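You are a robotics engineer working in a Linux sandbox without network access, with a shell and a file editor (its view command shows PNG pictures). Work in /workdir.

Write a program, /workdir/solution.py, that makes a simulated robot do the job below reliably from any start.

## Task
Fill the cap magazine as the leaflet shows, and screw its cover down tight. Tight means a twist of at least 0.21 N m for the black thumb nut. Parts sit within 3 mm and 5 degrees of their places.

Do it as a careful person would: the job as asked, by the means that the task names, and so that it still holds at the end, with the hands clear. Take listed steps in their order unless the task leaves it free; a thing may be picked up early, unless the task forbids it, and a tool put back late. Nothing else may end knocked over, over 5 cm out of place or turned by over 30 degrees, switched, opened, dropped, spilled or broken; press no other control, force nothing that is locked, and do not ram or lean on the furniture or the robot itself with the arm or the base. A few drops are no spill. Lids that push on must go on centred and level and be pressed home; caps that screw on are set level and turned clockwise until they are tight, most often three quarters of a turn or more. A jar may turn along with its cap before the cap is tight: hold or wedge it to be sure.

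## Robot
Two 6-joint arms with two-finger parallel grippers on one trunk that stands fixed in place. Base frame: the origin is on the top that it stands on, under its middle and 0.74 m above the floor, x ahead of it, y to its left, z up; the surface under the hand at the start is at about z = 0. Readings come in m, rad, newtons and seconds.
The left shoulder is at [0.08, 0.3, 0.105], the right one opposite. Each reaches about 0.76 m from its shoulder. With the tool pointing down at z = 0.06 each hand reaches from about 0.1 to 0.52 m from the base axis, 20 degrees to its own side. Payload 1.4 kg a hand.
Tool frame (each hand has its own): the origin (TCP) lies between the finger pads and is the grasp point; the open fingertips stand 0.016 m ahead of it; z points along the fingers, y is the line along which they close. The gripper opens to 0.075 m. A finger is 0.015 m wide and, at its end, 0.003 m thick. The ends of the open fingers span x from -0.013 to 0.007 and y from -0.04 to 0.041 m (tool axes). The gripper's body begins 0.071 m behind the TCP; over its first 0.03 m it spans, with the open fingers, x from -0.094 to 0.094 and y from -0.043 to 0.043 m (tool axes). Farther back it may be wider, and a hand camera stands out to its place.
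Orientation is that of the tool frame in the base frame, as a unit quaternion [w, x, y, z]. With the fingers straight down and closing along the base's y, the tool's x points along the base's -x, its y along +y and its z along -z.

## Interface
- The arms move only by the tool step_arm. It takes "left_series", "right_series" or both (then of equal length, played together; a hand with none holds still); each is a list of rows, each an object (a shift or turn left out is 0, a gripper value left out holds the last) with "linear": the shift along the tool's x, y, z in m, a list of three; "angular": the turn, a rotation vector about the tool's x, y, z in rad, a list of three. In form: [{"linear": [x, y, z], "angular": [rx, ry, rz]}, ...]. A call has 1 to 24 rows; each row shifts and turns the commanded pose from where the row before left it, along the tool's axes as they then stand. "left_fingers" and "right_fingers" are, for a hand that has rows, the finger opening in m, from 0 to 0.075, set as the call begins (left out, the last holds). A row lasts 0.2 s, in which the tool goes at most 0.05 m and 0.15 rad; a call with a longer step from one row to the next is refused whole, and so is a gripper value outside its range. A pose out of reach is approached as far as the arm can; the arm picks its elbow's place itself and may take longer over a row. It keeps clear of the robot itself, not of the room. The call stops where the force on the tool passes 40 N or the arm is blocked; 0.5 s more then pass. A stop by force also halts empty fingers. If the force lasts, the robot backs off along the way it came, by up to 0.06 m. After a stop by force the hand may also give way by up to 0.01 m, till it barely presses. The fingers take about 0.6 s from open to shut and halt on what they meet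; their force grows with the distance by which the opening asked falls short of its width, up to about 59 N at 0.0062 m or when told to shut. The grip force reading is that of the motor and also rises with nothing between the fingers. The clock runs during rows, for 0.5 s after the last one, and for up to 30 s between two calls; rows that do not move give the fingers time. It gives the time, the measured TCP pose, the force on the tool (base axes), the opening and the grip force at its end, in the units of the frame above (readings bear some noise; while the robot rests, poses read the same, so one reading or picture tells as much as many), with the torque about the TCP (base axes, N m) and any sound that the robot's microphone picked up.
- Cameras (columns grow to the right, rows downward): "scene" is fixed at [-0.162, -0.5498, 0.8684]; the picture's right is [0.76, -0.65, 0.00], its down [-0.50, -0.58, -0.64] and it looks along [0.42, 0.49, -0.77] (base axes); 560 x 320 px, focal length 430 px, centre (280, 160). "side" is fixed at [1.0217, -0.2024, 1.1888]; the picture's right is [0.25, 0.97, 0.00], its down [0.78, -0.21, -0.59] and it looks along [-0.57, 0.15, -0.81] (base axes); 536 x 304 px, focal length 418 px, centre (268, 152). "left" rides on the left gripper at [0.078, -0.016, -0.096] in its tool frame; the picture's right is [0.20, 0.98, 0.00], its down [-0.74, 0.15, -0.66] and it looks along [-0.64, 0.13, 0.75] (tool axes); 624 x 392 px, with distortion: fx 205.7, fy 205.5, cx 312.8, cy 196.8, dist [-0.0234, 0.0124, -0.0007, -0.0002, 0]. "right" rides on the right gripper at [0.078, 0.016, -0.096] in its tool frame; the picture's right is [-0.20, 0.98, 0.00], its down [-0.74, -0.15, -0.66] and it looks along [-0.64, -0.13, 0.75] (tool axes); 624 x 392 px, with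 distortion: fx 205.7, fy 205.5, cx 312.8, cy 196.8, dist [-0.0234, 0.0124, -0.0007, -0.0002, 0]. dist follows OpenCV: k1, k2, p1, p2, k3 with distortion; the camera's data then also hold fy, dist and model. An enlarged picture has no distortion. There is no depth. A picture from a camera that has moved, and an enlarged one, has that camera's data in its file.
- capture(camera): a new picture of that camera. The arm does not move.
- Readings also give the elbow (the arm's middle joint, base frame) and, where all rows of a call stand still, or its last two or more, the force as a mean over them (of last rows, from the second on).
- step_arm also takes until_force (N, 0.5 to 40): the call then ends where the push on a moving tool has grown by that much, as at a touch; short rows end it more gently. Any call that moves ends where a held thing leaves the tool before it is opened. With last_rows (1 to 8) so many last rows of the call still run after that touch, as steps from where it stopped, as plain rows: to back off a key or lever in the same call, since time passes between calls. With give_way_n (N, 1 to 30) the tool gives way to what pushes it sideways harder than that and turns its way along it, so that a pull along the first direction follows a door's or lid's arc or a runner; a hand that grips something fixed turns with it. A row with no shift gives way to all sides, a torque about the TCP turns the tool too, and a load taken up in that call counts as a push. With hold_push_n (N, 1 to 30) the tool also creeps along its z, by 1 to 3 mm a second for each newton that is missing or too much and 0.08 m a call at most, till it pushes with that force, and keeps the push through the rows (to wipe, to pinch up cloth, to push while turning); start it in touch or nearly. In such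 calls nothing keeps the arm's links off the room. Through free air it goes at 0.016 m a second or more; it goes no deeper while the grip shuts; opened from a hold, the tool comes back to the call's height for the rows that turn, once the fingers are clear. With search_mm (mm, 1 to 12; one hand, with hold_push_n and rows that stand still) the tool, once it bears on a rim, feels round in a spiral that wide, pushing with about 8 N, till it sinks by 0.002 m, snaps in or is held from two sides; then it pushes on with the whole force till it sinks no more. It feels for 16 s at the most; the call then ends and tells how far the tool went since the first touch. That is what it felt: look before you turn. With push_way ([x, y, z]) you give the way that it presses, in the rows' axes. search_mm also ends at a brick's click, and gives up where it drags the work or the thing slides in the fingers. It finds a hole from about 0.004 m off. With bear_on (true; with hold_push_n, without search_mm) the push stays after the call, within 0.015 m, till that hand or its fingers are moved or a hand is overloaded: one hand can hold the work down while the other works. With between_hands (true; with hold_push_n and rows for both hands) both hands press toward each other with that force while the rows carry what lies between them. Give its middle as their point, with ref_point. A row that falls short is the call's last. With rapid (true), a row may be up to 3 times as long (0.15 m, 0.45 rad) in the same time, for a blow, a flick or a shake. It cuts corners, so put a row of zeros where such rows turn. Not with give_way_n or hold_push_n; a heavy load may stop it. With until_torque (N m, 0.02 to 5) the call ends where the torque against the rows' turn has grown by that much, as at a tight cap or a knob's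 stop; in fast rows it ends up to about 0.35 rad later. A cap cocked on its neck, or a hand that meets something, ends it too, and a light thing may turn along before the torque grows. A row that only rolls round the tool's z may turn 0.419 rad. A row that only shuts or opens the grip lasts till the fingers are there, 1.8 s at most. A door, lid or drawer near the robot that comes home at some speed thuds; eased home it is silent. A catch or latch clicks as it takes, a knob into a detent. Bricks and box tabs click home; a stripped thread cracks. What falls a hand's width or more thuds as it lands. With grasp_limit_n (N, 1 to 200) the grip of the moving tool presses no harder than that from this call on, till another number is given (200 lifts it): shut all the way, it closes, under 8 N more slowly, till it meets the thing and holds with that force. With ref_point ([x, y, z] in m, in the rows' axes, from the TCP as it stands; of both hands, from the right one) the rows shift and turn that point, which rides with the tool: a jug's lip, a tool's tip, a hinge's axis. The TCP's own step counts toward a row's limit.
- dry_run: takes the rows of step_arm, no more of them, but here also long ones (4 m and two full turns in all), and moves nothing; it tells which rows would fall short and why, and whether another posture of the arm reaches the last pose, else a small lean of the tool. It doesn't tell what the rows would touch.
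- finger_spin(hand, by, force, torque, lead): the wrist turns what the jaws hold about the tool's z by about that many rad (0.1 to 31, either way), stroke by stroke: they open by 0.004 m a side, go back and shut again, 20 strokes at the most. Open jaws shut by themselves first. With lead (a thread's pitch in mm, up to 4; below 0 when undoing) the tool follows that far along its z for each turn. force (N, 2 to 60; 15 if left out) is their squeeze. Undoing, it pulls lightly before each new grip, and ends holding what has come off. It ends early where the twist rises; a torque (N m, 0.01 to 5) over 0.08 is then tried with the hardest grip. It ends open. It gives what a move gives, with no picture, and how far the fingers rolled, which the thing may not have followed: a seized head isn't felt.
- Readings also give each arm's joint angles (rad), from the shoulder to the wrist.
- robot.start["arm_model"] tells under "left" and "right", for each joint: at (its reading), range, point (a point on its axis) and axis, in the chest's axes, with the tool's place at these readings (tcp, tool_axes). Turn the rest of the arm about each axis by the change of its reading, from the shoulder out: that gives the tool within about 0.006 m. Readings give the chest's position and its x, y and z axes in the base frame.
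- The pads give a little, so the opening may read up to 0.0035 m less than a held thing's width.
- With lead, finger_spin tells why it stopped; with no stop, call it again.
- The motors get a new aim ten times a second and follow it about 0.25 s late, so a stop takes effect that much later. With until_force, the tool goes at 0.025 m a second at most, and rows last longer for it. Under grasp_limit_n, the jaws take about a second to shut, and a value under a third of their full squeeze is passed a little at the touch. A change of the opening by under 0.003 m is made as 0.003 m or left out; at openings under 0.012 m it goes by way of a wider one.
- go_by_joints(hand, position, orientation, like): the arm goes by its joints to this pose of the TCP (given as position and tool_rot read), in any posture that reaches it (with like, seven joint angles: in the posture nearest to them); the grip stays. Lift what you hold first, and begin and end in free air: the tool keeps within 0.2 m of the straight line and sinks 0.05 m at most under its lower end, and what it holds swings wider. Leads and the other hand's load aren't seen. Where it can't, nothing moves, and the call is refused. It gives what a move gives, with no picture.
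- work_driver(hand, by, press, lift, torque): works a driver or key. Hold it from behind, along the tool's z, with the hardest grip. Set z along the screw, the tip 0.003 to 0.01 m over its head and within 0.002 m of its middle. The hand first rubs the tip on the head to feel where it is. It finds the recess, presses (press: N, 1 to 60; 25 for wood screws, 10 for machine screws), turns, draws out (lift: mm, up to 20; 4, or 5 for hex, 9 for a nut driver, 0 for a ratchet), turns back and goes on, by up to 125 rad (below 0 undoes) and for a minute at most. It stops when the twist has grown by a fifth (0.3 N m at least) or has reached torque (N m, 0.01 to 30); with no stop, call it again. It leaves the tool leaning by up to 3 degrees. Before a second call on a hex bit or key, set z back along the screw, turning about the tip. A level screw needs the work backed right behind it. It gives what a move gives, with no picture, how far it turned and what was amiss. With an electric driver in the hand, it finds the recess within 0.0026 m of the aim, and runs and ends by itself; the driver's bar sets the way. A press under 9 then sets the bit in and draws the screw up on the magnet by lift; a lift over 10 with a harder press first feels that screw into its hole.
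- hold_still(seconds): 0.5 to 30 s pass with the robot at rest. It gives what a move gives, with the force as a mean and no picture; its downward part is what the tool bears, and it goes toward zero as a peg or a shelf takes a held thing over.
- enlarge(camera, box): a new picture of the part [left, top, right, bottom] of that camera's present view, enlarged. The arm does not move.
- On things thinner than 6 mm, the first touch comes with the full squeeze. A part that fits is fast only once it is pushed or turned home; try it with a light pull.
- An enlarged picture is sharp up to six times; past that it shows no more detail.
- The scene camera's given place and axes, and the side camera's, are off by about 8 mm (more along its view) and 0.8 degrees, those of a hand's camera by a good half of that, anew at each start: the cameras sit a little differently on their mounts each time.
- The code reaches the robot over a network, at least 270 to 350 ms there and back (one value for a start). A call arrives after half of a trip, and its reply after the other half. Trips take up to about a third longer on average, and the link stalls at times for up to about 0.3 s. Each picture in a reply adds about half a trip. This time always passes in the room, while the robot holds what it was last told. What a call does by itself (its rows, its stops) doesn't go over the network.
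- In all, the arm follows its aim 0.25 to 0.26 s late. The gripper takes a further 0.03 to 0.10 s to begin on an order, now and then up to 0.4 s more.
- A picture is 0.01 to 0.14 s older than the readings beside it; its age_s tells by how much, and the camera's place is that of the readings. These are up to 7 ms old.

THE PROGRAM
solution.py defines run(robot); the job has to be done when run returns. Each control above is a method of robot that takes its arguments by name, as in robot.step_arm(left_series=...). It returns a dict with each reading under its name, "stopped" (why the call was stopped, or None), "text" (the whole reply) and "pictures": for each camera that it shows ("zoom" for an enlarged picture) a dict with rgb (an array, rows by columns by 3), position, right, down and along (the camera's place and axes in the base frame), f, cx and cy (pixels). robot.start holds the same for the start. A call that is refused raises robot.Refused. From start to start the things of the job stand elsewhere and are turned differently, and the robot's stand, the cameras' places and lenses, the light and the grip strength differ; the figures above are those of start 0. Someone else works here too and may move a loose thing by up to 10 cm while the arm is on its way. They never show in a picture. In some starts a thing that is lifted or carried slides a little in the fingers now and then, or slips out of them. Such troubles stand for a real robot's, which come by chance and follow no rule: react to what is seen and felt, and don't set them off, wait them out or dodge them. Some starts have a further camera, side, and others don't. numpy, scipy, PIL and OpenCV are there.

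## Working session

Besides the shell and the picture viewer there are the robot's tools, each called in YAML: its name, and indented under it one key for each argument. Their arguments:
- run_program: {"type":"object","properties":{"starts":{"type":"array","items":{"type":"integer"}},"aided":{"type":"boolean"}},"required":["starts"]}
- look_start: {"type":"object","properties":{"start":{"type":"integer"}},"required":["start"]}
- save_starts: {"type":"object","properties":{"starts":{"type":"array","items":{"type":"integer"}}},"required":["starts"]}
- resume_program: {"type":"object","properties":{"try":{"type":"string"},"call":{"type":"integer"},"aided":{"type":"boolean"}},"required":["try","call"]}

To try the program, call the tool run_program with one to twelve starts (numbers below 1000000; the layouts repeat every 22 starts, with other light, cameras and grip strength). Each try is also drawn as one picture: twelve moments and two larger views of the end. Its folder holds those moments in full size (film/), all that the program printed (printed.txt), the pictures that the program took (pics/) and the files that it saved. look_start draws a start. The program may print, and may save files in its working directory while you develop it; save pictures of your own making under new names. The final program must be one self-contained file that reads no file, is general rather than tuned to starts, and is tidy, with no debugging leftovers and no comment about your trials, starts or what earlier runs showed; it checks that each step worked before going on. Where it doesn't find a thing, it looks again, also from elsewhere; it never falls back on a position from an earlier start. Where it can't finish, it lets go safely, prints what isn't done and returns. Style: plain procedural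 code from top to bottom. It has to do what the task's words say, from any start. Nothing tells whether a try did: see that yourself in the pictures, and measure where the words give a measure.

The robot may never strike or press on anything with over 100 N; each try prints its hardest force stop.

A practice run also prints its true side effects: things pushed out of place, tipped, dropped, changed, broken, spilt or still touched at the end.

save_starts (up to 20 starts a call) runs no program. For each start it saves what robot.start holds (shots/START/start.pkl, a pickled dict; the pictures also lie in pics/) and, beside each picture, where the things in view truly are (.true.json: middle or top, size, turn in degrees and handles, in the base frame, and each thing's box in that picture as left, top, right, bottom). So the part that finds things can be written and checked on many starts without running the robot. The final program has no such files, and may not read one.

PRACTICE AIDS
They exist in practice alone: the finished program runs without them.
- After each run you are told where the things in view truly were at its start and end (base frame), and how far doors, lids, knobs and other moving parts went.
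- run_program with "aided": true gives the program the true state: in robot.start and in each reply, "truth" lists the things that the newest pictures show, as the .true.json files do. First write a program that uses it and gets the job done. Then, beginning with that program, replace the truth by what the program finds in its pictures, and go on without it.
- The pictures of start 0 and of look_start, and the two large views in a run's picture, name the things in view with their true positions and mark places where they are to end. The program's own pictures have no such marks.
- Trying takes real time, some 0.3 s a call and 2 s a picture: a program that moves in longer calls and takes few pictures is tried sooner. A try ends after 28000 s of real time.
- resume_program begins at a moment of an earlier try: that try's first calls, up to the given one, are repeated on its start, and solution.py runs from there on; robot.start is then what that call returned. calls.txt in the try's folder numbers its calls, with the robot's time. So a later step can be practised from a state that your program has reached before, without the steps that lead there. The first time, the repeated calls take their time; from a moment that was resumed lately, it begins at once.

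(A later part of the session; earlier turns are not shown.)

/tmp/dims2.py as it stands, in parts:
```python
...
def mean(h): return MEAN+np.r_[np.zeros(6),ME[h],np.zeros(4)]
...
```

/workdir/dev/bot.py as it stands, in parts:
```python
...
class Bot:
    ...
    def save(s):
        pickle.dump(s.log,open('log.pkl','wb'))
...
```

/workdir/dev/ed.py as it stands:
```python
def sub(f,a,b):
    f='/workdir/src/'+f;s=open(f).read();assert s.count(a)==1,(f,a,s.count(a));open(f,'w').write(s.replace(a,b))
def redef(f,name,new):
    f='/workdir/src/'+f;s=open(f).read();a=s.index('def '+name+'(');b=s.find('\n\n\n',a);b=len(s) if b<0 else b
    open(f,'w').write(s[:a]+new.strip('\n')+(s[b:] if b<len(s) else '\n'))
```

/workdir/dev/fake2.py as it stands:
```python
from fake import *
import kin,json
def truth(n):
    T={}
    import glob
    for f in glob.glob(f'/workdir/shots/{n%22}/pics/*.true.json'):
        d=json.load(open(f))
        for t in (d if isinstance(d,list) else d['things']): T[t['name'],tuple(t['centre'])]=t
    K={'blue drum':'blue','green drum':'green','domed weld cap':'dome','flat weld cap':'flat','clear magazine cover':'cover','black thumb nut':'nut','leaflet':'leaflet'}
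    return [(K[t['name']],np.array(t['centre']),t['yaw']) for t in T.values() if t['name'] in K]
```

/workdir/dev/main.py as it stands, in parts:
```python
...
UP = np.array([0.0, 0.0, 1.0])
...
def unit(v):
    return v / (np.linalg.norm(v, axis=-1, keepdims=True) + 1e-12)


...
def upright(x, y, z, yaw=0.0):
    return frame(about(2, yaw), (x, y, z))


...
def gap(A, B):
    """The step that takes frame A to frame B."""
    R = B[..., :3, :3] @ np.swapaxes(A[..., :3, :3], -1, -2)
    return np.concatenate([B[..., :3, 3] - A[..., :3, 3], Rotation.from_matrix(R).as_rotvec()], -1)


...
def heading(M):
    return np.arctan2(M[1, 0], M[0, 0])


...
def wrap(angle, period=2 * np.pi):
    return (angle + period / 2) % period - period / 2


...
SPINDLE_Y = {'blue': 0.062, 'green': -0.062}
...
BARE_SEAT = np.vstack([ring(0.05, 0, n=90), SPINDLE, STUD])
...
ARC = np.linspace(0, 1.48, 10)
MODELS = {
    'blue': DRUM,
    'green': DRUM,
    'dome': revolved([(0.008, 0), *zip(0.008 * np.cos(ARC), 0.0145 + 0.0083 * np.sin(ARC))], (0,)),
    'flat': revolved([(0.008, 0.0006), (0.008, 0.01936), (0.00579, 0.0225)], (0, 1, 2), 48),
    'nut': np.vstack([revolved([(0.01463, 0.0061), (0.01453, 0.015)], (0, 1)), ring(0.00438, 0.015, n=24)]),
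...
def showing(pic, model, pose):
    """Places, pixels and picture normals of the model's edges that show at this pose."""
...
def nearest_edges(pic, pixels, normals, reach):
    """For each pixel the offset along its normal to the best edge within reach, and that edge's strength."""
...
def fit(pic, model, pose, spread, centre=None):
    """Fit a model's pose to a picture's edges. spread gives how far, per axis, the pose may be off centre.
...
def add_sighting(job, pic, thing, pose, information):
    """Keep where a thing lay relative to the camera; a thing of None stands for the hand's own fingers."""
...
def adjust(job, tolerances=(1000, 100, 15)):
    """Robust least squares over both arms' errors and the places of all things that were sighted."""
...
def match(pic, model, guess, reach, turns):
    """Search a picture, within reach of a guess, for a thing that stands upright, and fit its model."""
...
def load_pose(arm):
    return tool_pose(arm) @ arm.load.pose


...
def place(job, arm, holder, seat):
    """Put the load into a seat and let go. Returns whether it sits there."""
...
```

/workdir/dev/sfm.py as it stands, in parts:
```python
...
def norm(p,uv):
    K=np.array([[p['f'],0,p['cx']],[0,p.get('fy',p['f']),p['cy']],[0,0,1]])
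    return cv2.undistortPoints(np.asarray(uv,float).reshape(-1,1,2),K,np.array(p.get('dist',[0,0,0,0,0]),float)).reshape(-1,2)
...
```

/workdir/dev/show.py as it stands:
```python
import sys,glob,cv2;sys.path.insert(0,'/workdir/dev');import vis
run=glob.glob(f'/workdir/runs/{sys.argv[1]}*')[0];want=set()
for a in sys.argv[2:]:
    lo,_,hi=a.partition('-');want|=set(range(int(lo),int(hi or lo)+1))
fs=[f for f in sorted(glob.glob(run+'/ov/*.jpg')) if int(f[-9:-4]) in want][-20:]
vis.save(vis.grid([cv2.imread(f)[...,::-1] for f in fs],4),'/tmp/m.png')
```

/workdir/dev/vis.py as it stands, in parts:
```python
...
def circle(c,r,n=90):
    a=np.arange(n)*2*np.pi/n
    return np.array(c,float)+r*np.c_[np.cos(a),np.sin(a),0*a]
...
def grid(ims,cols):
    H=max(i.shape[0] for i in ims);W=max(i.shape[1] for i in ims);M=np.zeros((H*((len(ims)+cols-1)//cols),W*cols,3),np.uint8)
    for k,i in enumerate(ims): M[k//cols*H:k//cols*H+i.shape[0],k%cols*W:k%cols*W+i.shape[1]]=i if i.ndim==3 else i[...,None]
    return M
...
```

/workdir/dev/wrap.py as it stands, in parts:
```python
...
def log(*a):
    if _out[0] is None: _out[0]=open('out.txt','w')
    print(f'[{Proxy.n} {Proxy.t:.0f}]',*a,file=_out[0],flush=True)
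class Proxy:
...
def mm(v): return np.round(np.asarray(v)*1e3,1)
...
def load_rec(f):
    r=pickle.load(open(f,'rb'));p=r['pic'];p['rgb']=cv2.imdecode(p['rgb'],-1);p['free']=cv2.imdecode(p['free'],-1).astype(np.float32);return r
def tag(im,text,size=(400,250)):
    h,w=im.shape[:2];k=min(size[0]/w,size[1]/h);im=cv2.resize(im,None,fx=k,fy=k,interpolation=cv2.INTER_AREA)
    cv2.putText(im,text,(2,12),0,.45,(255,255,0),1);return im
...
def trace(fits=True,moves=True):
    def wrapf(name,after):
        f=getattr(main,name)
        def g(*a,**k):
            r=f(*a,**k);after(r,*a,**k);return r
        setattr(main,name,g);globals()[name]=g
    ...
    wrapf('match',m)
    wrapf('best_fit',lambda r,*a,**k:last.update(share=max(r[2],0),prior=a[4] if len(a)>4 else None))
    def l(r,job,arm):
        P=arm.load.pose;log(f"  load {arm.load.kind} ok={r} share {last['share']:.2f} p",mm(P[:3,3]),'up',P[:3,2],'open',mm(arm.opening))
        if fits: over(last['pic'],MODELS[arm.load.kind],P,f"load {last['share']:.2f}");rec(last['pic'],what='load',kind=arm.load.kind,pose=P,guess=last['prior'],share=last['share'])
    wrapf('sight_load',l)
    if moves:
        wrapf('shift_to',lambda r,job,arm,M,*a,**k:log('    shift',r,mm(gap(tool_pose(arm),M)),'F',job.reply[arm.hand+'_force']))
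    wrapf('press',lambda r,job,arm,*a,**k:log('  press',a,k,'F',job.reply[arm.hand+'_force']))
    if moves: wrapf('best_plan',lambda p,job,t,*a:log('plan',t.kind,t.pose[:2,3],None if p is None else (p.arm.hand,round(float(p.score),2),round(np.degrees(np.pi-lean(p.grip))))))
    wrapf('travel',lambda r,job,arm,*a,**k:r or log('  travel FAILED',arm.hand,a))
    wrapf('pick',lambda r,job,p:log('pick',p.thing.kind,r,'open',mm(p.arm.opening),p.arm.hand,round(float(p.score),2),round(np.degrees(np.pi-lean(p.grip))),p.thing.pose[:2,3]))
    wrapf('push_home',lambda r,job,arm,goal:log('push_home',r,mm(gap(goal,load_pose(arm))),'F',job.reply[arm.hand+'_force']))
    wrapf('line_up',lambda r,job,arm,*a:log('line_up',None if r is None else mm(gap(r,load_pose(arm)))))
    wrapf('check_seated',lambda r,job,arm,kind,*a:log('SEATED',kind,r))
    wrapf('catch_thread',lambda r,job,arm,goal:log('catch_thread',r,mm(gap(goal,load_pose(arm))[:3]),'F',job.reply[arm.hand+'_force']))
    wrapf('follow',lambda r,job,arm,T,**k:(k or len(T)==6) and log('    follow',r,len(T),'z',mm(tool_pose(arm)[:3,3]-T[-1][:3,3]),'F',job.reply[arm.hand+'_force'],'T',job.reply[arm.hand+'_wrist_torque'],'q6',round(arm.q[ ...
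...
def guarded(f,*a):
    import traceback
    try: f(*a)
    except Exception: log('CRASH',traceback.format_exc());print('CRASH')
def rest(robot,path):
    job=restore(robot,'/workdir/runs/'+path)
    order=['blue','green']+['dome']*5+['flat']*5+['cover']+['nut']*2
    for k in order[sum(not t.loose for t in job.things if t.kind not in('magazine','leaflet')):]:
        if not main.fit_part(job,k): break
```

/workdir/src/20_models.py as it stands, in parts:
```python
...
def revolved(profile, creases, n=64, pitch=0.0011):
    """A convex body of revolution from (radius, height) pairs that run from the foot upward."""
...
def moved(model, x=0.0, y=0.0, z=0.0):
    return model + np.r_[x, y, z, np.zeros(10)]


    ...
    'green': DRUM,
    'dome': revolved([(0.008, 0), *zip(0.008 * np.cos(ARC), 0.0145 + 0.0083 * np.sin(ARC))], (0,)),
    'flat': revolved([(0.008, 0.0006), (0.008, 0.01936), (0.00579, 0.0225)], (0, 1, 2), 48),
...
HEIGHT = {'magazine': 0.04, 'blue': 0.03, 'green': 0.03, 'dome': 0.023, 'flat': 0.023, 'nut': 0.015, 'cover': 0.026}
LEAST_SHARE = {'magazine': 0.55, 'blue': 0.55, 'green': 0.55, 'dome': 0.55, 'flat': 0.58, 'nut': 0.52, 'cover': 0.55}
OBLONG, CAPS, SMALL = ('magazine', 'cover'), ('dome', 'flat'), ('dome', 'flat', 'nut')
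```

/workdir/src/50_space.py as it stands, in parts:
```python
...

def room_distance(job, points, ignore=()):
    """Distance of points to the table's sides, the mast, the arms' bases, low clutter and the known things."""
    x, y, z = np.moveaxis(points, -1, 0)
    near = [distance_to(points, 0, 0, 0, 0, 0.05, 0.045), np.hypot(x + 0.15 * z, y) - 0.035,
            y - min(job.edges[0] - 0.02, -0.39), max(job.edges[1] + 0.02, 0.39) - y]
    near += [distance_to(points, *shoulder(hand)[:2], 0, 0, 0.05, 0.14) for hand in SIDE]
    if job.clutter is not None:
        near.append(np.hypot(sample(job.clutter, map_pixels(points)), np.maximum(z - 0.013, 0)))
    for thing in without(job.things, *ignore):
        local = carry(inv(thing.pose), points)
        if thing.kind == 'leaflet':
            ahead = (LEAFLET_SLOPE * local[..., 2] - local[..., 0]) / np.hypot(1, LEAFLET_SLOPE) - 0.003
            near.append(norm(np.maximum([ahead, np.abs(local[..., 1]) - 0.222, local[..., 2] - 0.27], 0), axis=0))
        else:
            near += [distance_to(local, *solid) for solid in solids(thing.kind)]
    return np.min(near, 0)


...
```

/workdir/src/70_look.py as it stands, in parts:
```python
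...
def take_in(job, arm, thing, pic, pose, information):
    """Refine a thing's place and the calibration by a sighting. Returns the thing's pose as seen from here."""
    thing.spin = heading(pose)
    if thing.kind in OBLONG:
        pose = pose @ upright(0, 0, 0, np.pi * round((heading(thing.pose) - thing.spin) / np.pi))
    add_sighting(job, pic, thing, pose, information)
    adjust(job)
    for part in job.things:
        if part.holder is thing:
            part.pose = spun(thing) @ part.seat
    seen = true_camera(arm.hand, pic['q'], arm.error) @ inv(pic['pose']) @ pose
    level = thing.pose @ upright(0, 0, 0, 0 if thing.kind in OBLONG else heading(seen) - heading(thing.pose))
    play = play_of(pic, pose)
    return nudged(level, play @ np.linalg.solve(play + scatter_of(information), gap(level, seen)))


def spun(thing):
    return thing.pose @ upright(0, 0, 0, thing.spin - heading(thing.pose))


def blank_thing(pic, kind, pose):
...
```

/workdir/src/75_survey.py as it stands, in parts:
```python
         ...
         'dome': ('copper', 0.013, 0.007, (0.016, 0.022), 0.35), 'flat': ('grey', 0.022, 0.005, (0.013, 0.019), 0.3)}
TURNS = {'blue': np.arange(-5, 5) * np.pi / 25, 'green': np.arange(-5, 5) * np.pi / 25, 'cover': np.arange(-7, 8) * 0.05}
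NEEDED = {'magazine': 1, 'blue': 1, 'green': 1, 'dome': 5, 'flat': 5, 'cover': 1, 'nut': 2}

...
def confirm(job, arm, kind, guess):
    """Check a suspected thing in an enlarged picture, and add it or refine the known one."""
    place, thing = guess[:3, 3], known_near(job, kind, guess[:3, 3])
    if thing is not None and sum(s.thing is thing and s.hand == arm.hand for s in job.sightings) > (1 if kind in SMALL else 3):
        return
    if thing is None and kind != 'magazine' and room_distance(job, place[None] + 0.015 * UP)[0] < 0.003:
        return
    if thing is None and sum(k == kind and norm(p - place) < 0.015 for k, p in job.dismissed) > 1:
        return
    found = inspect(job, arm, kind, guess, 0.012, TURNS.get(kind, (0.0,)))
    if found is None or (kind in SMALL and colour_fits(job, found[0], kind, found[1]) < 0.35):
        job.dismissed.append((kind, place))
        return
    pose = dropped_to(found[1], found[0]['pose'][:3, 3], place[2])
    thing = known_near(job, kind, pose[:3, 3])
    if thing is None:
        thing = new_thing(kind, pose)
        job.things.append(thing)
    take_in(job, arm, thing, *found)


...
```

```bash
cd /workdir && cat > /tmp/a.py <<'E'
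import sys,glob;sys.path.insert(0,'/workdir/dev')
from wrap import *
ims=[]
for s in(1,2,3,4,5,6):
    T=[t[1] for t in truth(s) if t[0]=='nut'];out=[]
    for f in sorted(glob.glob(f'runs/022_start{s}/rec/*.pkl')):
        r=pickle.load(open(f,'rb'))
        if r['kind']=='nut' and r['what']=='match':
            d=min(norm(t[:2]-r['pose'][:2,3]) for t in T);out.append(f"{r['n']}:{r['share']:.2f}{'*' if d<.035 else ''}")
    print(s,' '.join(out[:40]))
E
OMP_NUM_THREADS=1 python3 /tmp/a.py; grep -n "NEEDED" src/*.py | head; cat runs/022_start1/out.txt | sed -n '3,40p' | cut -c1-160
```

```text
1 210:0.19 298:0.33 335:0.26 342:0.26
2 156:0.89* 164:0.67* 172:0.81* 173:0.86* 630:0.71* 633:0.76* 714:0.77 716:0.87* 721:0.84* 742:0.69 747:0.70 824:0.77
3 294:0.26 326:0.24 346:0.26
4 111:0.22 119:0.25 141:0.21 309:0.21 352:0.27
5 139:0.21 340:0.22
6 134:0.22 168:0.32 270:0.13 277:0.13 348:0.27
src/75_survey.py:17:NEEDED = {'magazine': 1, 'blue': 1, 'green': 1, 'dome': 5, 'flat': 5, 'cover': 1, 'nut': 2}
src/75_survey.py:96:    gate = 0.07 if NEEDED[kind] == 1 else 0.02
src/75_survey.py:210:    return len(of_kind(job, kind)) < NEEDED[kind]
src/75_survey.py:221:            look_from(job, arm, view, NEEDED)
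src/75_survey.py:223:        if not any(lacking(job, kind) for kind in NEEDED):
[418 465]   match blue share 0.79 d [-0.3  0.2  0.6  0.1 -1.   0.5]
[420 467]   match blue share 0.86 d [0.2 0.2 0.1 0.6 0.1 1.6]
[425 473]   load blue ok=True share 0.86 p [ 6.6  0.  34.8] up [-0.283  0.003 -0.959] open 23.2
[425 473] pick blue True open 23.2 left 0.7 16 [0.181 0.194]
[427 476]   match magazine share 0.62 d [ 8.6 -0.5 -0.2  1.5  0.9 -0.2]
[428 476]   load blue ok=True share 0.84 p [ 6.6  0.  35. ] up [-0.284  0.001 -0.959] open 23.2
[433 482]   match magazine share 0.55 d [ 8.6 -0.8  0.1 -0.4 -1.8  4.2]
[434 482]   load blue ok=True share 0.84 p [ 6.6  0.1 34.9] up [-0.284  0.001 -0.959] open 23.2
[437 486] line_up [ 0.5  0.  46.3  0.1 -3.1  0.8]
[444 497] push_home True [ 0.3  0.1 -0.6 -2.4 -6.4 -1.6] F [1.0, -1.4, 3.1]
[448 501]   match magazine share 0.76 d [ 8.9 -0.3  0.7  4.8  1.5 -3.2]
[449 501]   match blue share 0.81 d [-0.7 -0.5 -0.2 -3.4 -0.2 -5.5]
[449 501] SEATED blue True
[449 501] FIT blue True 1
[449 501] CHECKPOINT 1 449
[452 511]   match green share 0.09 d [  4.1   7.1 -14.4  -3.7  -5.   51.8]
[452 511] pick green False open 39.9 right 0.62 8 [ 0.219 -0.24 ]
[455 514]   match green share 0.82 d [-3.9  2.4  0.7 -2.7  2.  11.3]
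[455 514] FIND AGAIN green [ 0.218 -0.241  0.071] lacking False [array([ 0.174, -0.187])]
[457 518]   match green share 0.82 d [-0.3 -0.4  0.3 -6.4  2.  -1.1]
[460 521]   match green share 0.82 d [-0.2 -0.3  0.  -2.2 -0.2 -2.5]
[466 528]   load green ok=True share 0.81 p [ 5.2  0.2 33.3] up [-0.278 -0.007 -0.961] open 23.2
[466 528] pick green True open 23.2 right 0.59 16 [ 0.174 -0.188]
[468 531]   match magazine share 0.68 d [ -6.8   1.9  -3.1   5.2 -13.3  -8.8]
[469 531]   load green ok=True share 0.80 p [ 5.3  0.2 33.4] up [-0.281 -0.008 -0.96 ] open 23.2
[474 537]   match magazine share 0.67 d [-6.5  0.3 -1.   6.4 -2.7 13. ]
[475 537]   load green ok=True share 0.79 p [ 5.3  0.2 33.4] up [-0.281 -0.008 -0.96 ] open 23.2
[476 540] line_up [-0.2  0.2 45.1  1.3  2.6 -1.8]
[483 564]   press (8,) {'search_mm': 4} F [-3.4, -4.2, 2.6]
[489 587]   press (14,) {'search_mm': 4} F [-2.3, -1.6, 0.7]
[494 609]   press (22,) {'search_mm': 4} F [-1.9, -1.3, 2.9]
[495 610] push_home False [  1.2   3.3  32.    8.  -38.7  -3.3] F [-1.6, -1.1, 10.6]
[498 614]   match magazine share 0.70 d [-6.3  0.8 -1.6  6.7 -9.2  1.2]
[499 614]   load green ok=True share 0.76 p [ 7.2  0.  32.4] up [-0.355 -0.    -0.935] open 23.2
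[502 618]   match magazine share 0.60 d [-6.  -0.3 -0.8  4.5 -2.9  3.4]
[503 618]   load green ok=True share 0.79 p [ 7.5 -0.1 32.4] up [-0.362  0.002 -0.932] open 23.2
[507 623] line_up [ 1.2 -0.1 45.4 -2.4  2.4 -1.2]
[514 633] push_home True [-0.  -0.3  0.8 -6.7  8.4 -0.3] F [1.0, -0.5, 6.3]
```

```bash
cd /workdir && python3 dev/show.py 022_start1 427 433 448 449 468 474 498 502 519 520
```

```text
(no output)
```

View /tmp/m.png

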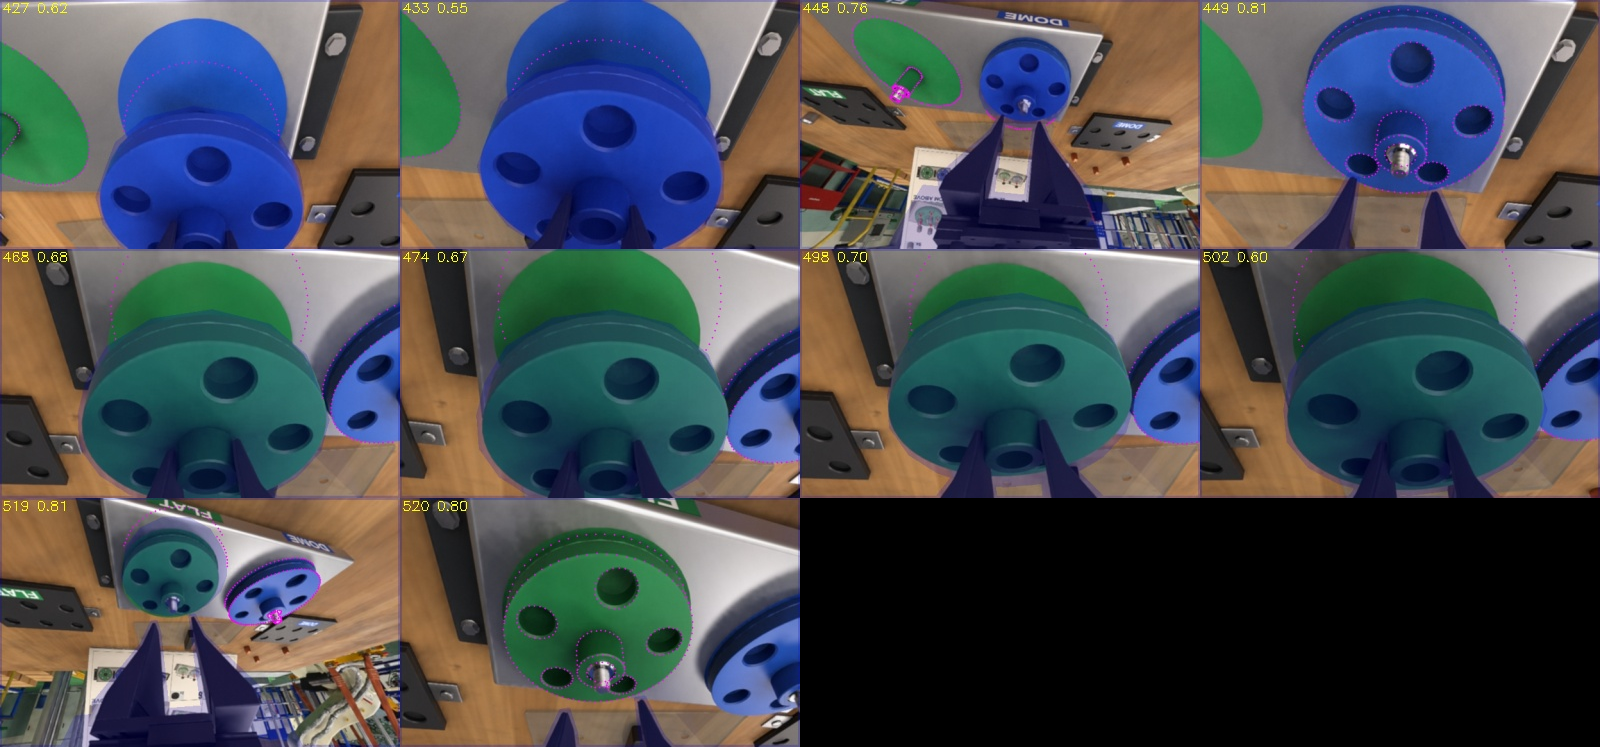

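```bash
cd /workdir && cat > /tmp/a.py <<'E'
import sys,glob;sys.path.insert(0,'/workdir/dev')
from wrap import *
M=np.vstack([moved(BARE_SEAT,y=y) for y in SPINDLE_Y.values()])
for s in(1,2,3,4,5,6):
    out=[]
    for f in sorted(glob.glob(f'runs/022_start{s}/rec/*.pkl'))[:120]:
        r=pickle.load(open(f,'rb'))
        if r['kind']=='magazine' and r['what']=='match' and r['reach']==.012:
            r=load_rec(f);p,i,sh=match(r['pic'],M,r['guess'],.012,np.arange(-5,6)*.04)
            out.append(f"{r['n']}: g{heading(r['guess']):.2f} {heading(r['pose']):.2f}/{r['share']:.2f} -> {heading(p):.2f}/{sh:.2f} |")
    print(s,' '.join(out[:40]))
E
OMP_NUM_THREADS=1 python3 /tmp/a.py; grep -h SURVEY runs/022*/out.txt | sed 's/.*mag//'
```

```text
1 12: g-0.03 -0.03/0.89 -> -0.03/0.89 | 18: g-0.10 -0.09/0.57 -> -0.03/0.92 | 27: g0.00 -0.00/0.84 -> -0.00/0.84 | 47: g0.00 0.01/0.87 -> 0.01/0.87 | 52: g0.03 0.00/0.92 -> 0.00/0.92 | 58: g0.00 0.00/0.85 -> 0.00/0.85 | 77: g0.05 0.01/0.84 -> 0.01/0.84 | 144: g-0.14 -0.14/0.66 -> 0.01/0.91 |
2 26: g-0.05 -0.03/0.80 -> -0.03/0.82 | 34: g-0.05 -0.03/0.82 -> -0.03/0.82 | 52: g0.03 0.00/0.82 -> 0.00/0.83 | 137: g-0.02 -0.01/0.84 -> -0.01/0.84 |
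3 26: g0.00 0.03/0.85 -> 0.03/0.84 | 31: g-0.00 0.03/0.84 -> 0.03/0.84 | 49: g-0.00 -0.01/0.83 -> -0.02/0.82 | 123: g0.03 -0.02/0.85 -> -0.03/0.85 |
4 21: g0.02 0.00/0.87 -> 0.00/0.87 | 29: g-0.09 -0.09/0.70 -> -0.20/0.64 | 43: g0.11 0.09/0.89 -> 0.09/0.89 | 51: g0.02 0.02/0.84 -> 0.02/0.84 | 59: g0.07 0.01/0.88 -> 0.01/0.88 | 122: g0.02 0.01/0.88 -> 0.01/0.88 | 129: g-0.00 -0.00/0.16 -> -0.21/0.21 |
5 16: g-0.03 -0.02/0.87 -> -0.02/0.87 | 21: g-0.19 -0.18/0.53 -> -0.02/0.88 | 27: g0.03 -0.01/0.94 -> -0.01/0.94 | 48: g-0.03 0.01/0.89 -> 0.01/0.89 | 59: g-0.00 0.00/0.92 -> 0.00/0.92 | 96: g0.02 0.00/0.88 -> 0.00/0.89 | 159: g0.03 -0.00/0.85 -> -0.00/0.85 | 184: g0.00 -0.00/0.94 -> -0.00/0.94 |
6 20: g0.03 0.02/0.90 -> 0.02/0.90 | 25: g-0.12 -0.09/0.54 -> 0.02/0.88 | 31: g0.03 0.02/0.91 -> 0.02/0.91 | 52: g0.00 0.03/0.86 -> 0.03/0.87 | 62: g0.03 0.02/0.93 -> 0.01/0.93 | 95: g0.05 0.02/0.89 -> 0.02/0.89 | 157: g-0.02 0.02/0.83 -> 0.02/0.83 |
 [(array([0.301, 0.001]), np.float64(0.003))] edges [np.float64(-0.5479999999999996), np.float64(0.6880000000000015)]
 [(array([ 0.294, -0.305]), np.float64(-0.004))] edges [np.float64(-0.8539999999999999), np.float64(0.38400000000000123)]
 [(array([ 0.282, -0.307]), np.float64(-0.02))] edges [np.float64(-0.8519999999999999), np.float64(0.3800000000000012)]
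 [(array([ 0.3  , -0.197]), np.float64(0.01))] edges [np.float64(-0.7439999999999998), np.float64(0.4900000000000013)]
 [(array([0.292, 0.1  ]), np.float64(-0.002))] edges [np.float64(-0.4439999999999995), np.float64(0.7840000000000016)]
 [(array([0.289, 0.106]), np.float64(0.021))] edges [np.float64(-0.4399999999999995), np.float64(0.7920000000000016)]
```

```bash
cd /workdir && cat > dev/stats.py <<'E'
import sys,glob,re,collections,numpy as np
S=collections.defaultdict(list)
for f in sum([glob.glob(f'/workdir/runs/{a}*/out.txt') for a in sys.argv[1:]],[]):
    for l in open(f):
        m=re.search(r'match (\w+) share ([\d.]+) d \[(.*)\]',l)
        if m: S['match '+m[1]].append([float(m[2])]+[float(x) for x in m[3].split()])
        m=re.search(r'load (\w+) ok=\w+ share ([\d.]+)',l)
        if m: S['load '+m[1]].append([float(m[2])]+[0]*6)
for k,v in sorted(S.items()):
    v=np.array(v);print(k,len(v),np.sort(v[:,0])[:7],'med',np.median(v[:,0]),'dz',np.round(np.median(v[:,3]),1),'d95',np.round(np.percentile(np.abs(v[:,1:4]),95,axis=0),1))
E
python3 dev/stats.py 022_start2 022_start3 022_start4 022_start5 022_start6; for s in 3 4; do echo == $s; grep -B4 -A3 -E "pick flat False|press \(8" runs/022_start$s/out.txt | cut -c1-170; done
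```

```text
load blue 15 [0.79 0.79 0.81 0.81 0.83 0.84 0.86] med 0.86 dz 0.0 d95 [0. 0. 0.]
load cover 15 [0.73 0.74 0.75 0.75 0.76 0.79 0.81] med 0.82 dz 0.0 d95 [0. 0. 0.]
load dome 77 [0.69 0.75 0.81 0.82 0.82 0.85 0.85] med 0.96 dz 0.0 d95 [0. 0. 0.]
load flat 75 [0.8  0.83 0.83 0.86 0.87 0.88 0.9 ] med 0.99 dz 0.0 d95 [0. 0. 0.]
load green 15 [0.81 0.82 0.83 0.83 0.83 0.85 0.85] med 0.85 dz 0.0 d95 [0. 0. 0.]
load nut 8 [0.91 0.93 0.93 0.93 0.93 0.96 0.98] med 0.93 dz 0.0 d95 [0. 0. 0.]
match blue 90 [0.68 0.69 0.74 0.74 0.74 0.74 0.75] med 0.83 dz -0.1 d95 [1.5 1.2 0.6]
match cover 15 [0.81 0.83 0.85 0.86 0.86 0.88 0.88] med 0.88 dz 0.3 d95 [3.1 2.2 0.8]
match dome 77 [0.79 0.8  0.85 0.87 0.88 0.89 0.89] med 0.96 dz 0.7 d95 [4.8 2.5 1.8]
match flat 95 [0.09 0.17 0.18 0.2  0.23 0.23 0.23] med 0.94 dz 0.3 d95 [11.5  8.3  4.3]
match green 92 [0.12 0.66 0.7  0.72 0.73 0.74 0.74] med 0.81 dz -0.2 d95 [1.4 1.1 0.6]
match magazine 51 [0.77 0.77 0.78 0.79 0.8  0.81 0.82] med 0.91 dz 0.0 d95 [0.8 1.2 0.8]
match nut 8 [0.69 0.7  0.71 0.76 0.77 0.77 0.84] med 0.765 dz 0.2 d95 [2.2 2.9 1.1]
== 3
[562 588]   match blue share 0.80 d [-0.5  0.1 -0.3 -1.7 -2.4 13.7]
[563 588]   load dome ok=True share 0.93 p [-0.5 -0.7 24.5] up [-0.157  0.026 -0.987] open 14.1
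[564 590] line_up [-0.4  0.4 12.2 -0.7  5.9  3.9]
[567 602] STOP step_arm stopped in row 6 (right hand): it sank and bears again, or is held from two sides; the commanded pose is now the measured one
[567 602]   press (8,) {'search_mm': 4} F [0.4, 0.3, 0.0]
[568 603] push_home True [  0.3  -2.1   2.2  15.5 -53.6  -3.3] F [0.0, 0.1, 5.7]
[573 608]   match blue share 0.80 d [ -0.3  -0.1  -0.1  -3.2  -0.6 -73.3]
[574 608]   match dome share 0.89 d [-1.1  0.1  1.6 -0.4  3.1 -1.8]
--
[637 683] FIT flat True 8
[637 683] CHECKPOINT 8 637
[637 683]   spin [np.float64(-3.4), np.float64(0.1)]
[639 687]   match flat share 0.09 d [19.  -4.9  0.9 -5.   4.1 -0.2]
[639 687] pick flat False open 32.4 right 0.87 8 [ 0.3   -0.612]
[642 690]   match flat share 0.91 d [-1.6 -2.2  1.5 -0.   1.   0.4]
[643 690]   match flat share 0.27 d [ 14.4  -0.2 -13.9  -4.7  -2.7  -0. ]
[644 690]   match flat share 0.23 d [  2.8  -2.1  -6.3 -40.1  -1.3   1.9]
== 4
[608 674]   match blue share 0.78 d [ 0.1  0.1  0.2 -1.6 -1.   1.4]
[609 674]   load dome ok=True share 0.91 p [ 1.  -0.1 26.5] up [-0.147 -0.016 -0.989] open 13.8
[611 677] line_up [ 0.3  0.5 13.6 -1.7 -2.6  4.5]
[614 684] STOP step_arm stopped in row 6 (right hand): it sank and bears again, or is held from two sides; the commanded pose is now the measured one
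[614 684]   press (8,) {'search_mm': 4} F [-0.4, 0.3, -0.9]
[615 685] push_home True [  2.5   0.6  -0.7   0.7 -14.6   4.6] F [2.0, 1.2, 4.9]
[619 689]   match blue share 0.80 d [-0.1  0.5  0.1  0.1 -0.7  9.8]
[620 689]   match dome share 0.93 d [-0.6 -0.2  1.1 -2.6 -1.9  1.9]
--
[650 723] FIT dome True 7
[650 723] CHECKPOINT 7 650
[650 723]   spin [np.float64(1.6), np.float64(0.2)]
[652 728]   match flat share 0.17 d [10.6 -5.9 -0.6 -1.8  7.4 -0. ]
[652 728] pick flat False open 32.0 right 0.14 29 [ 0.317 -0.343]
[652 728] FIND AGAIN flat [ 0.318 -0.35   0.063] lacking False [array([ 0.125, -0.217]), array([ 0.496, -0.367]), array([ 0.327, -0.462]), array([ 0.506, -0.513]), array(
[654 732]   match flat share 0.96 d [-1.3  1.9  0.9  2.9 -2.1 -1.1]
[659 738]   match flat share 0.96 d [-0.2 -0.3  0.5  0.8 -0.7 -1. ]
--
[669 750]   load flat ok=True share 0.91 p [10.2 -0.  30.3] up [-0.487  0.    -0.873] open 14.5
[674 756]   match green share 0.79 d [-0.  -0.3 -0.2  0.5  0.7 -1.5]
[675 756]   load flat ok=True share 0.88 p [10.1 -0.  30.4] up [-0.488  0.001 -0.873] open 14.5
[675 756] line_up [ 0.3  0.2 12.2 -2.1  1.2  0.2]
[682 781]   press (8,) {'search_mm': 4} F [-4.3, 0.0, 2.7]
[683 782] push_home True [  1.6   0.8  -0.1   1.5 -31.2  -1.3] F [-5.5, -0.8, 7.9]
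[688 788]   match green share 0.82 d [-0.4  0.8 -0.2 -0.5  2.8  0.2]
[689 788]   match flat share 0.99 d [ 0.3 -0.5  0.5  3.   0.4 -3.7]
--
[719 824] CHECKPOINT 9 719
[719 824]   spin [np.float64(1.6), np.float64(0.1)]
[721 828]   match flat share 0.91 d [-0.7  0.2  0.9  0.1  2.  -4.9]
[723 830]   match flat share 0.91 d [ 0.1 -0.  -0.   0.3  1.5 -3. ]
[726 835] pick flat False open 0.0 right 0.68 8 [ 0.124 -0.217]
[729 837]   match flat share 0.90 d [ 1.3 -1.4  1.5 -1.2  2.8 -0.3]
[730 837]   match flat share 0.28 d [ 16.3 -10.1  -6.7 -12.2 -16.4   0.9]
[731 837]   match flat share 0.27 d [  1.4 -12.   -4.7  -2.   -0.6  -0.1]
--
[832 957]   load cover ok=True share 0.83 p [ 4.2  0.1 24. ] up [-0.264  0.003 -0.965] open 15.5
[836 962]   match magazine share 0.93 d [-0.1  0.7 -0.  -0.1  0.1  0. ]
[837 962]   load cover ok=True share 0.79 p [ 4.2  0.1 24.1] up [-0.264  0.002 -0.965] open 15.5
[837 962] line_up [-0.6  0.2 14.6  0.9 -0.7  0.5]
[841 984]   press (8,) {'search_mm': 4} F [-1.3, -1.1, 2.3]
[847 1007]   press (14,) {'search_mm': 4} F [-4.0, 0.1, 0.2]
[854 1031]   press (22,) {'search_mm': 4} F [-0.1, 0.1, -3.4]
[856 1034] push_home True [  -2.8    1.3    1.3  -39.  -115.6   22.5] F [3.6, -1.8, 9.6]
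```

```bash
cd /workdir && cat > /tmp/a.py <<'E'
import sys,glob;sys.path.insert(0,'/workdir/dev')
from wrap import *
ims=[]
for s,ns in((3,(563,)),(4,(609,)),(5,None),(6,None)):
    for f in sorted(glob.glob(f'runs/022_start{s}/rec/*.pkl')):
        r=pickle.load(open(f,'rb'))
        if r['kind']=='dome' and (r['n'] in ns if ns else r.get('reach')==.005):
            r=load_rec(f);pic=r['pic'];im=cv2.resize(pic['rgb'],None,fx=2,fy=2,interpolation=cv2.INTER_CUBIC)
            px=showing(pic,MODELS['dome'],r['pose'])[1]*2+.5
            for u,v in px: cv2.circle(im,(int(round(u)),int(round(v))),1,(255,0,255),-1)
            c=px.mean(0).astype(int);ims.append(tag(im[max(c[1]-260,0):c[1]+260,max(c[0]-200,0):c[0]+200],str(r['n']),(400,520)));break
vis.save(vis.grid(ims,4),'/tmp/m.png')
E
OMP_NUM_THREADS=1 python3 /tmp/a.py
```

```text
(no output)
```

View /tmp/m.png

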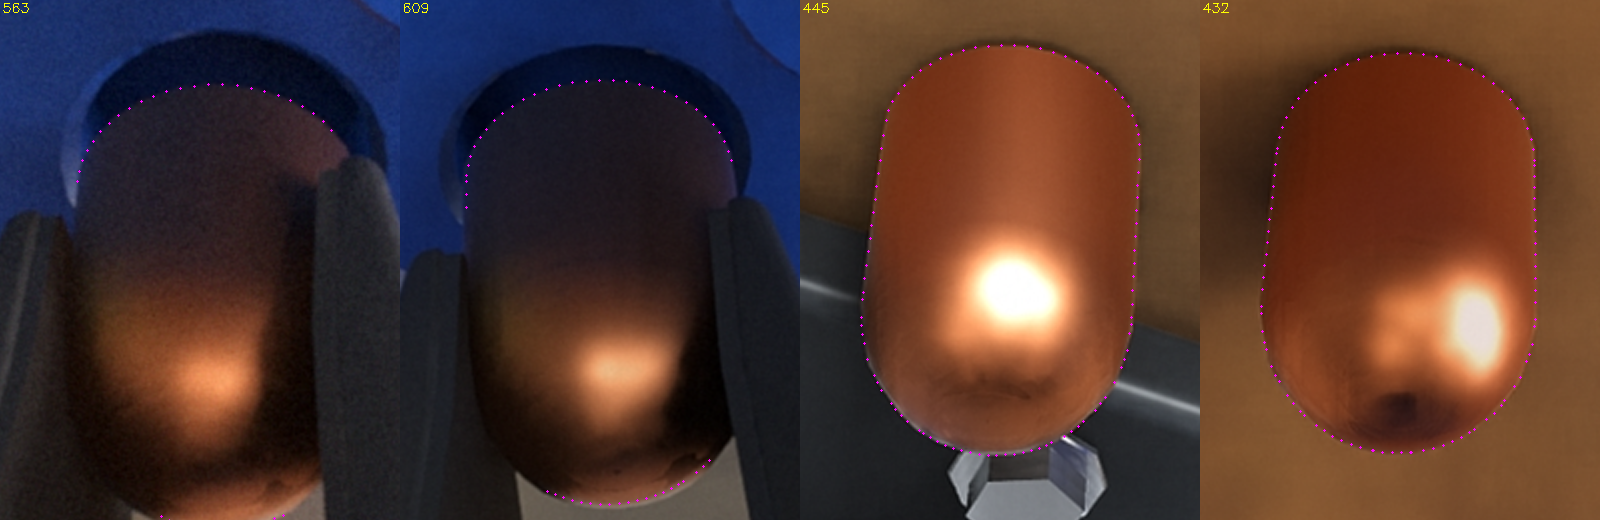

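```bash
cd /workdir && cat > /tmp/a.py <<'E'
import sys,glob;sys.path.insert(0,'/workdir/dev')
from wrap import *
R=[]
for s in(2,3,4,5,6):
    for f in sorted(glob.glob(f'runs/022_start{s}/rec/*.pkl')):
        r=pickle.load(open(f,'rb'))
        if r['kind']=='dome' and r['what']=='match' and r['n']>380 and r['share']>.8 and r['pose'][2,3]<.01: R.append(load_rec(f))
print(len(R))
def model(p):
    r,zf,zc,hz=np.array(p)*1e-3
    return revolved([(r,zf),*zip(r*np.cos(ARC),zc+hz*np.sin(ARC))],(0,))
def ev(p):
    M=model(p);out=[]
    for r in R:
        P,I,sh=fit(r['pic'],M,r['pose'],[.02,.02,.01,.06,.06,.03])
        _,px,nr=showing(r['pic'],M,P);o,st=nearest_edges(r['pic'],px,nr,2)
        out.append([P[2,3]*1e3,P[:3,2]@unit((P[:3,3]-r['pic']['pose'][:3,3])*(1,1,0)),sh,np.mean(np.minimum(o*o,1))])
    return np.median(out,0),np.std(out,0)[:2]
for p in([8,0,14.5,8.3],[8,.6,14.5,8],[8,.6,14.5,8.3],[8,.6,15,8],[8,.3,14.7,8],[8,.6,14.7,8],[8.05,.6,14.7,8.05],[8,.6,14.3,8.5],[8,0,14.5,8]): print(p,*ev(p))
E
OMP_NUM_THREADS=1 timeout 550 python3 /tmp/a.py
```

```text
45
[8, 0, 14.5, 8.3] [ 0.688 -0.028  0.97   0.185] [0.647 0.014]
[8, 0.6, 14.5, 8] [0.702 0.018 0.959 0.186] [0.666 0.016]
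[8, 0.6, 14.5, 8.3] [0.553 0.007 0.969 0.167] [0.639 0.015]
[8, 0.6, 15, 8] [ 0.227 -0.012  0.97   0.185] [0.617 0.013]
[8, 0.3, 14.7, 8] [ 0.527 -0.012  0.96   0.187] [0.62  0.013]
[8, 0.6, 14.7, 8] [0.512 0.006 0.959 0.171] [0.653 0.014]
[8.05, 0.6, 14.7, 8.05] [-0.273  0.013  0.959  0.182] [0.7   0.015]
[8, 0.6, 14.3, 8.5] [0.74  0.011 0.979 0.16 ] [0.641 0.015]
[8, 0, 14.5, 8] [ 0.741 -0.017  0.961  0.186] [0.621 0.013]
```

```bash
cd /workdir && python3 - <<'E'
import sys;sys.path.insert(0,'dev')
from ed import *
sub('20_models.py',"revolved([(0.008, 0), *zip(0.008 * np.cos(ARC), 0.0145 + 0.0083 * np.sin(ARC))], (0,))","revolved([(0.00802, 0.0006), *zip(0.00802 * np.cos(ARC), 0.0145 + 0.0084 * np.sin(ARC))], (0,))")
sub('20_models.py',"{'magazine': 0.55,","{'magazine': 0.68,")
sub('75_survey.py',"""TURNS = {'blue': np.arange(-5, 5) * np.pi / 25, 'green': np.arange(-5, 5) * np.pi / 25, 'cover': np.arange(-7, 8) * 0.05}""",
"""TURNS = {'blue': np.arange(-5, 5) * np.pi / 25, 'green': np.arange(-5, 5) * np.pi / 25,
         'cover': np.arange(-7, 8) * 0.05, 'magazine': np.arange(-5, 6) * 0.04}""")
sub('70_look.py',"""    thing.spin = heading(pose)
    if thing.kind in OBLONG:
        pose = pose @ upright(0, 0, 0, np.pi * round((heading(thing.pose) - thing.spin) / np.pi))
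    add_sighting(job, pic, thing, pose, information)
    adjust(job)
""","""    if thing.kind in OBLONG:
        pose = pose @ upright(0, 0, 0, np.pi * round((heading(thing.pose) - heading(pose)) / np.pi))
    add_sighting(job, pic, thing, pose, information)
    adjust(job)
    thing.spin = heading(pose)
""")
redef('70_look.py','spun','''
def spun(thing):
    return thing.pose if thing.kind in OBLONG else thing.pose @ upright(0, 0, 0, thing.spin - heading(thing.pose))
''')
sub('50_space.py',"def room_distance(job, points, ignore=()):","def room_distance(job, points, ignore=(), clutter=True):")
sub('50_space.py',"    if job.clutter is not None:","    if clutter and job.clutter is not None:")
sub('75_survey.py',"room_distance(job, place[None] + 0.015 * UP)[0] < 0.003","room_distance(job, place[None] + 0.015 * UP, clutter=False)[0] < 0.003")
s=open('dev/wrap.py').read()
s=s.replace("""    wrapf('press',""","""    def ph(job,arm,goal):
        f=main.shift_to;tr=[]
        def g(*a,**k):
            r=f(*a,**k);tr.append(str(mm(gap(goal,load_pose(arm))[:3]))+f" {job.reply[arm.hand+'_force'][2]:.0f}N");return r
        main.shift_to=g
        try: return _ph(job,arm,goal)
        finally: main.shift_to=f;log('   steps',re.sub(r' +',' ',' '.join(tr)))
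    _ph=main.push_home;main.push_home=ph
    wrapf('press',""")
open('dev/wrap.py','w').write(s)
open('dev/res.py','w').write('''import sys
open('/workdir/solution.py','w').write(f"""import sys;sys.path.insert(0,'/workdir/dev')
import wrap;wrap.trace(moves=False)
from wrap import *
def run(robot):
  guarded(rest,robot,'{sys.argv[1]}/ck_{sys.argv[2]}.pkl',{sys.argv[3] if len(sys.argv)>3 else 99})
""")
import pickle;sys.path.insert(0,'/workdir/dev');print('call',pickle.load(open(f'/workdir/runs/{sys.argv[1]}/ck_{sys.argv[2]}.pkl','rb'))[1])
''')
s=s.replace("def rest(robot,path):","def rest(robot,path,n):").replace("""not in('magazine','leaflet')):]:""","""not in('magazine','leaflet')):][:n]:""")
open('dev/wrap.py','w').write(s)
E
python3 dev/build.py; python3 dev/res.py 022_start4 12 1
```

```text
call 817
```

resume_program:
  try: "022_start4"
  call: 817

```text
start 4: the program ran to its end; ended at 971 s after 27 calls; force stops 0; side effects: none; picture: runs/023_start4/film.png
truly, at the start (base frame, m): blue drum middle [0.185, 0.019, 0.015], turned -98.0 degrees; domed weld cap middle [0.491, 0.047, 0.011], turned 148.0 degrees; domed weld cap middle [0.171, -0.265, 0.011], turned 150.0 degrees; domed weld cap middle [0.137, -0.178, 0.011], turned -24.0 degrees; domed weld cap middle [0.527, 0.126, 0.011], turned 111.0 degrees; domed weld cap middle [0.193, 0.111, 0.011], turned -1.0 degrees; green drum middle [0.154, -0.436, 0.015], turned -107.0 degrees; flat weld cap middle [0.325, -0.463, 0.011], turned -39.0 degrees; flat weld cap middle [0.124, -0.218, 0.011], turned 90.0 degrees; flat weld cap middle [0.502, -0.516, 0.011], turned 96.0 degrees; flat weld cap middle [0.58, -0.446, 0.011], turned 63.0 degrees; flat weld cap middle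 [0.493, -0.371, 0.011], turned -85.0 degrees; clear magazine cover middle [0.449, -0.19, 0.013], turned -93.0 degrees; black thumb nut middle [0.267, -0.434, 0.008], turned 23.0 degrees; black thumb nut middle [0.169, -0.598, 0.008], turned -2.0 degrees
truly, at the end (base frame, m): blue drum middle [0.3, -0.138, 0.045], turned -161.0 degrees; domed weld cap middle [0.29, -0.106, 0.046], turned 114.0 degrees; domed weld cap middle [0.328, -0.158, 0.046], turned 179.0 degrees; domed weld cap middle [0.29, -0.17, 0.046], turned 10.0 degrees; domed weld cap middle [0.267, -0.138, 0.046], turned 83.0 degrees; domed weld cap middle [0.328, -0.118, 0.046], turned -37.0 degrees; green drum middle [0.3, -0.262, 0.045], turned -18.0 degrees; flat weld cap middle [0.29, -0.23, 0.046], turned 5.0 degrees; flat weld cap middle [0.267, -0.262, 0.046], turned 100.0 degrees; flat weld cap middle [0.328, -0.282, 0.046], turned 130.0 degrees; flat weld cap middle [0.328, -0.242, 0.046], turned 73.0 degrees; flat weld cap middle [0.29, -0.294, 0.046], turned -46.0 degrees; clear magazine cover middle [0.3, -0.2, 0.074], turned -90.0 degrees; black thumb nut middle [0.267, -0.434, 0.008], turned 23.0 degrees; black thumb nut middle [0.169, -0.598, 0.008], turned -2.0 degrees; leaflet middle [0.641, -0.169, 0.133], turned -84.0 degrees
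```

```bash
cd /workdir && cut -c1-400 runs/023_start4/out.txt; python3 dev/show.py 023_start4 817-870
```

```text
[819 943]   match cover share 0.88 d [  2.5  -3.7   0.1  -0.2  -3.2 -10.4]
[823 947]   match cover share 0.88 d [ 0.2 -0.5 -0.1  1.6  0.1 -2.2]
[828 953]   load cover ok=True share 0.81 p [ 3.9 -0.  24.7] up [-0.262  0.003 -0.965] open 15.5
[828 953] pick cover True open 15.5 right 0.74 16 [ 0.447 -0.185]
[830 956]   match magazine share 0.94 d [ 0.   0.4 -0.2  0.2  1.6  2.1]
[831 956]   load cover ok=True share 0.85 p [ 4.1  0.  24.4] up [-0.265  0.004 -0.964] open 15.5
[834 960]   match magazine share 0.94 d [-0.1  0.9 -0.1  0.5  0.7  3. ]
[835 960]   load cover ok=True share 0.79 p [ 4.1  0.1 24.4] up [-0.264  0.003 -0.964] open 15.5
[835 960] line_up [ 0.1 -0.9 15.3 -2.   0.  -2.3]
[838 965]    steps [-0.7 -0.3 10. ] 4N [-0.9 -0.9 0.9] 5N [-1.4 0.3 0.5] 10N
[838 965] push_home True [-1.4  0.3  0.5  0.  -2.6  2.9] F [1.3, -0.7, 9.7]
[843 970]   match magazine share 0.86 d [-0.1  0.5 -0.1  0.1  1.2  1.2]
[844 970]   match cover share 0.88 d [ 0.2 -0.2  0.2  0.3 -0.   5.2]
[844 970] SEATED cover True
[844 970] FIT cover True 13
[844 970] CHECKPOINT 13 844
```

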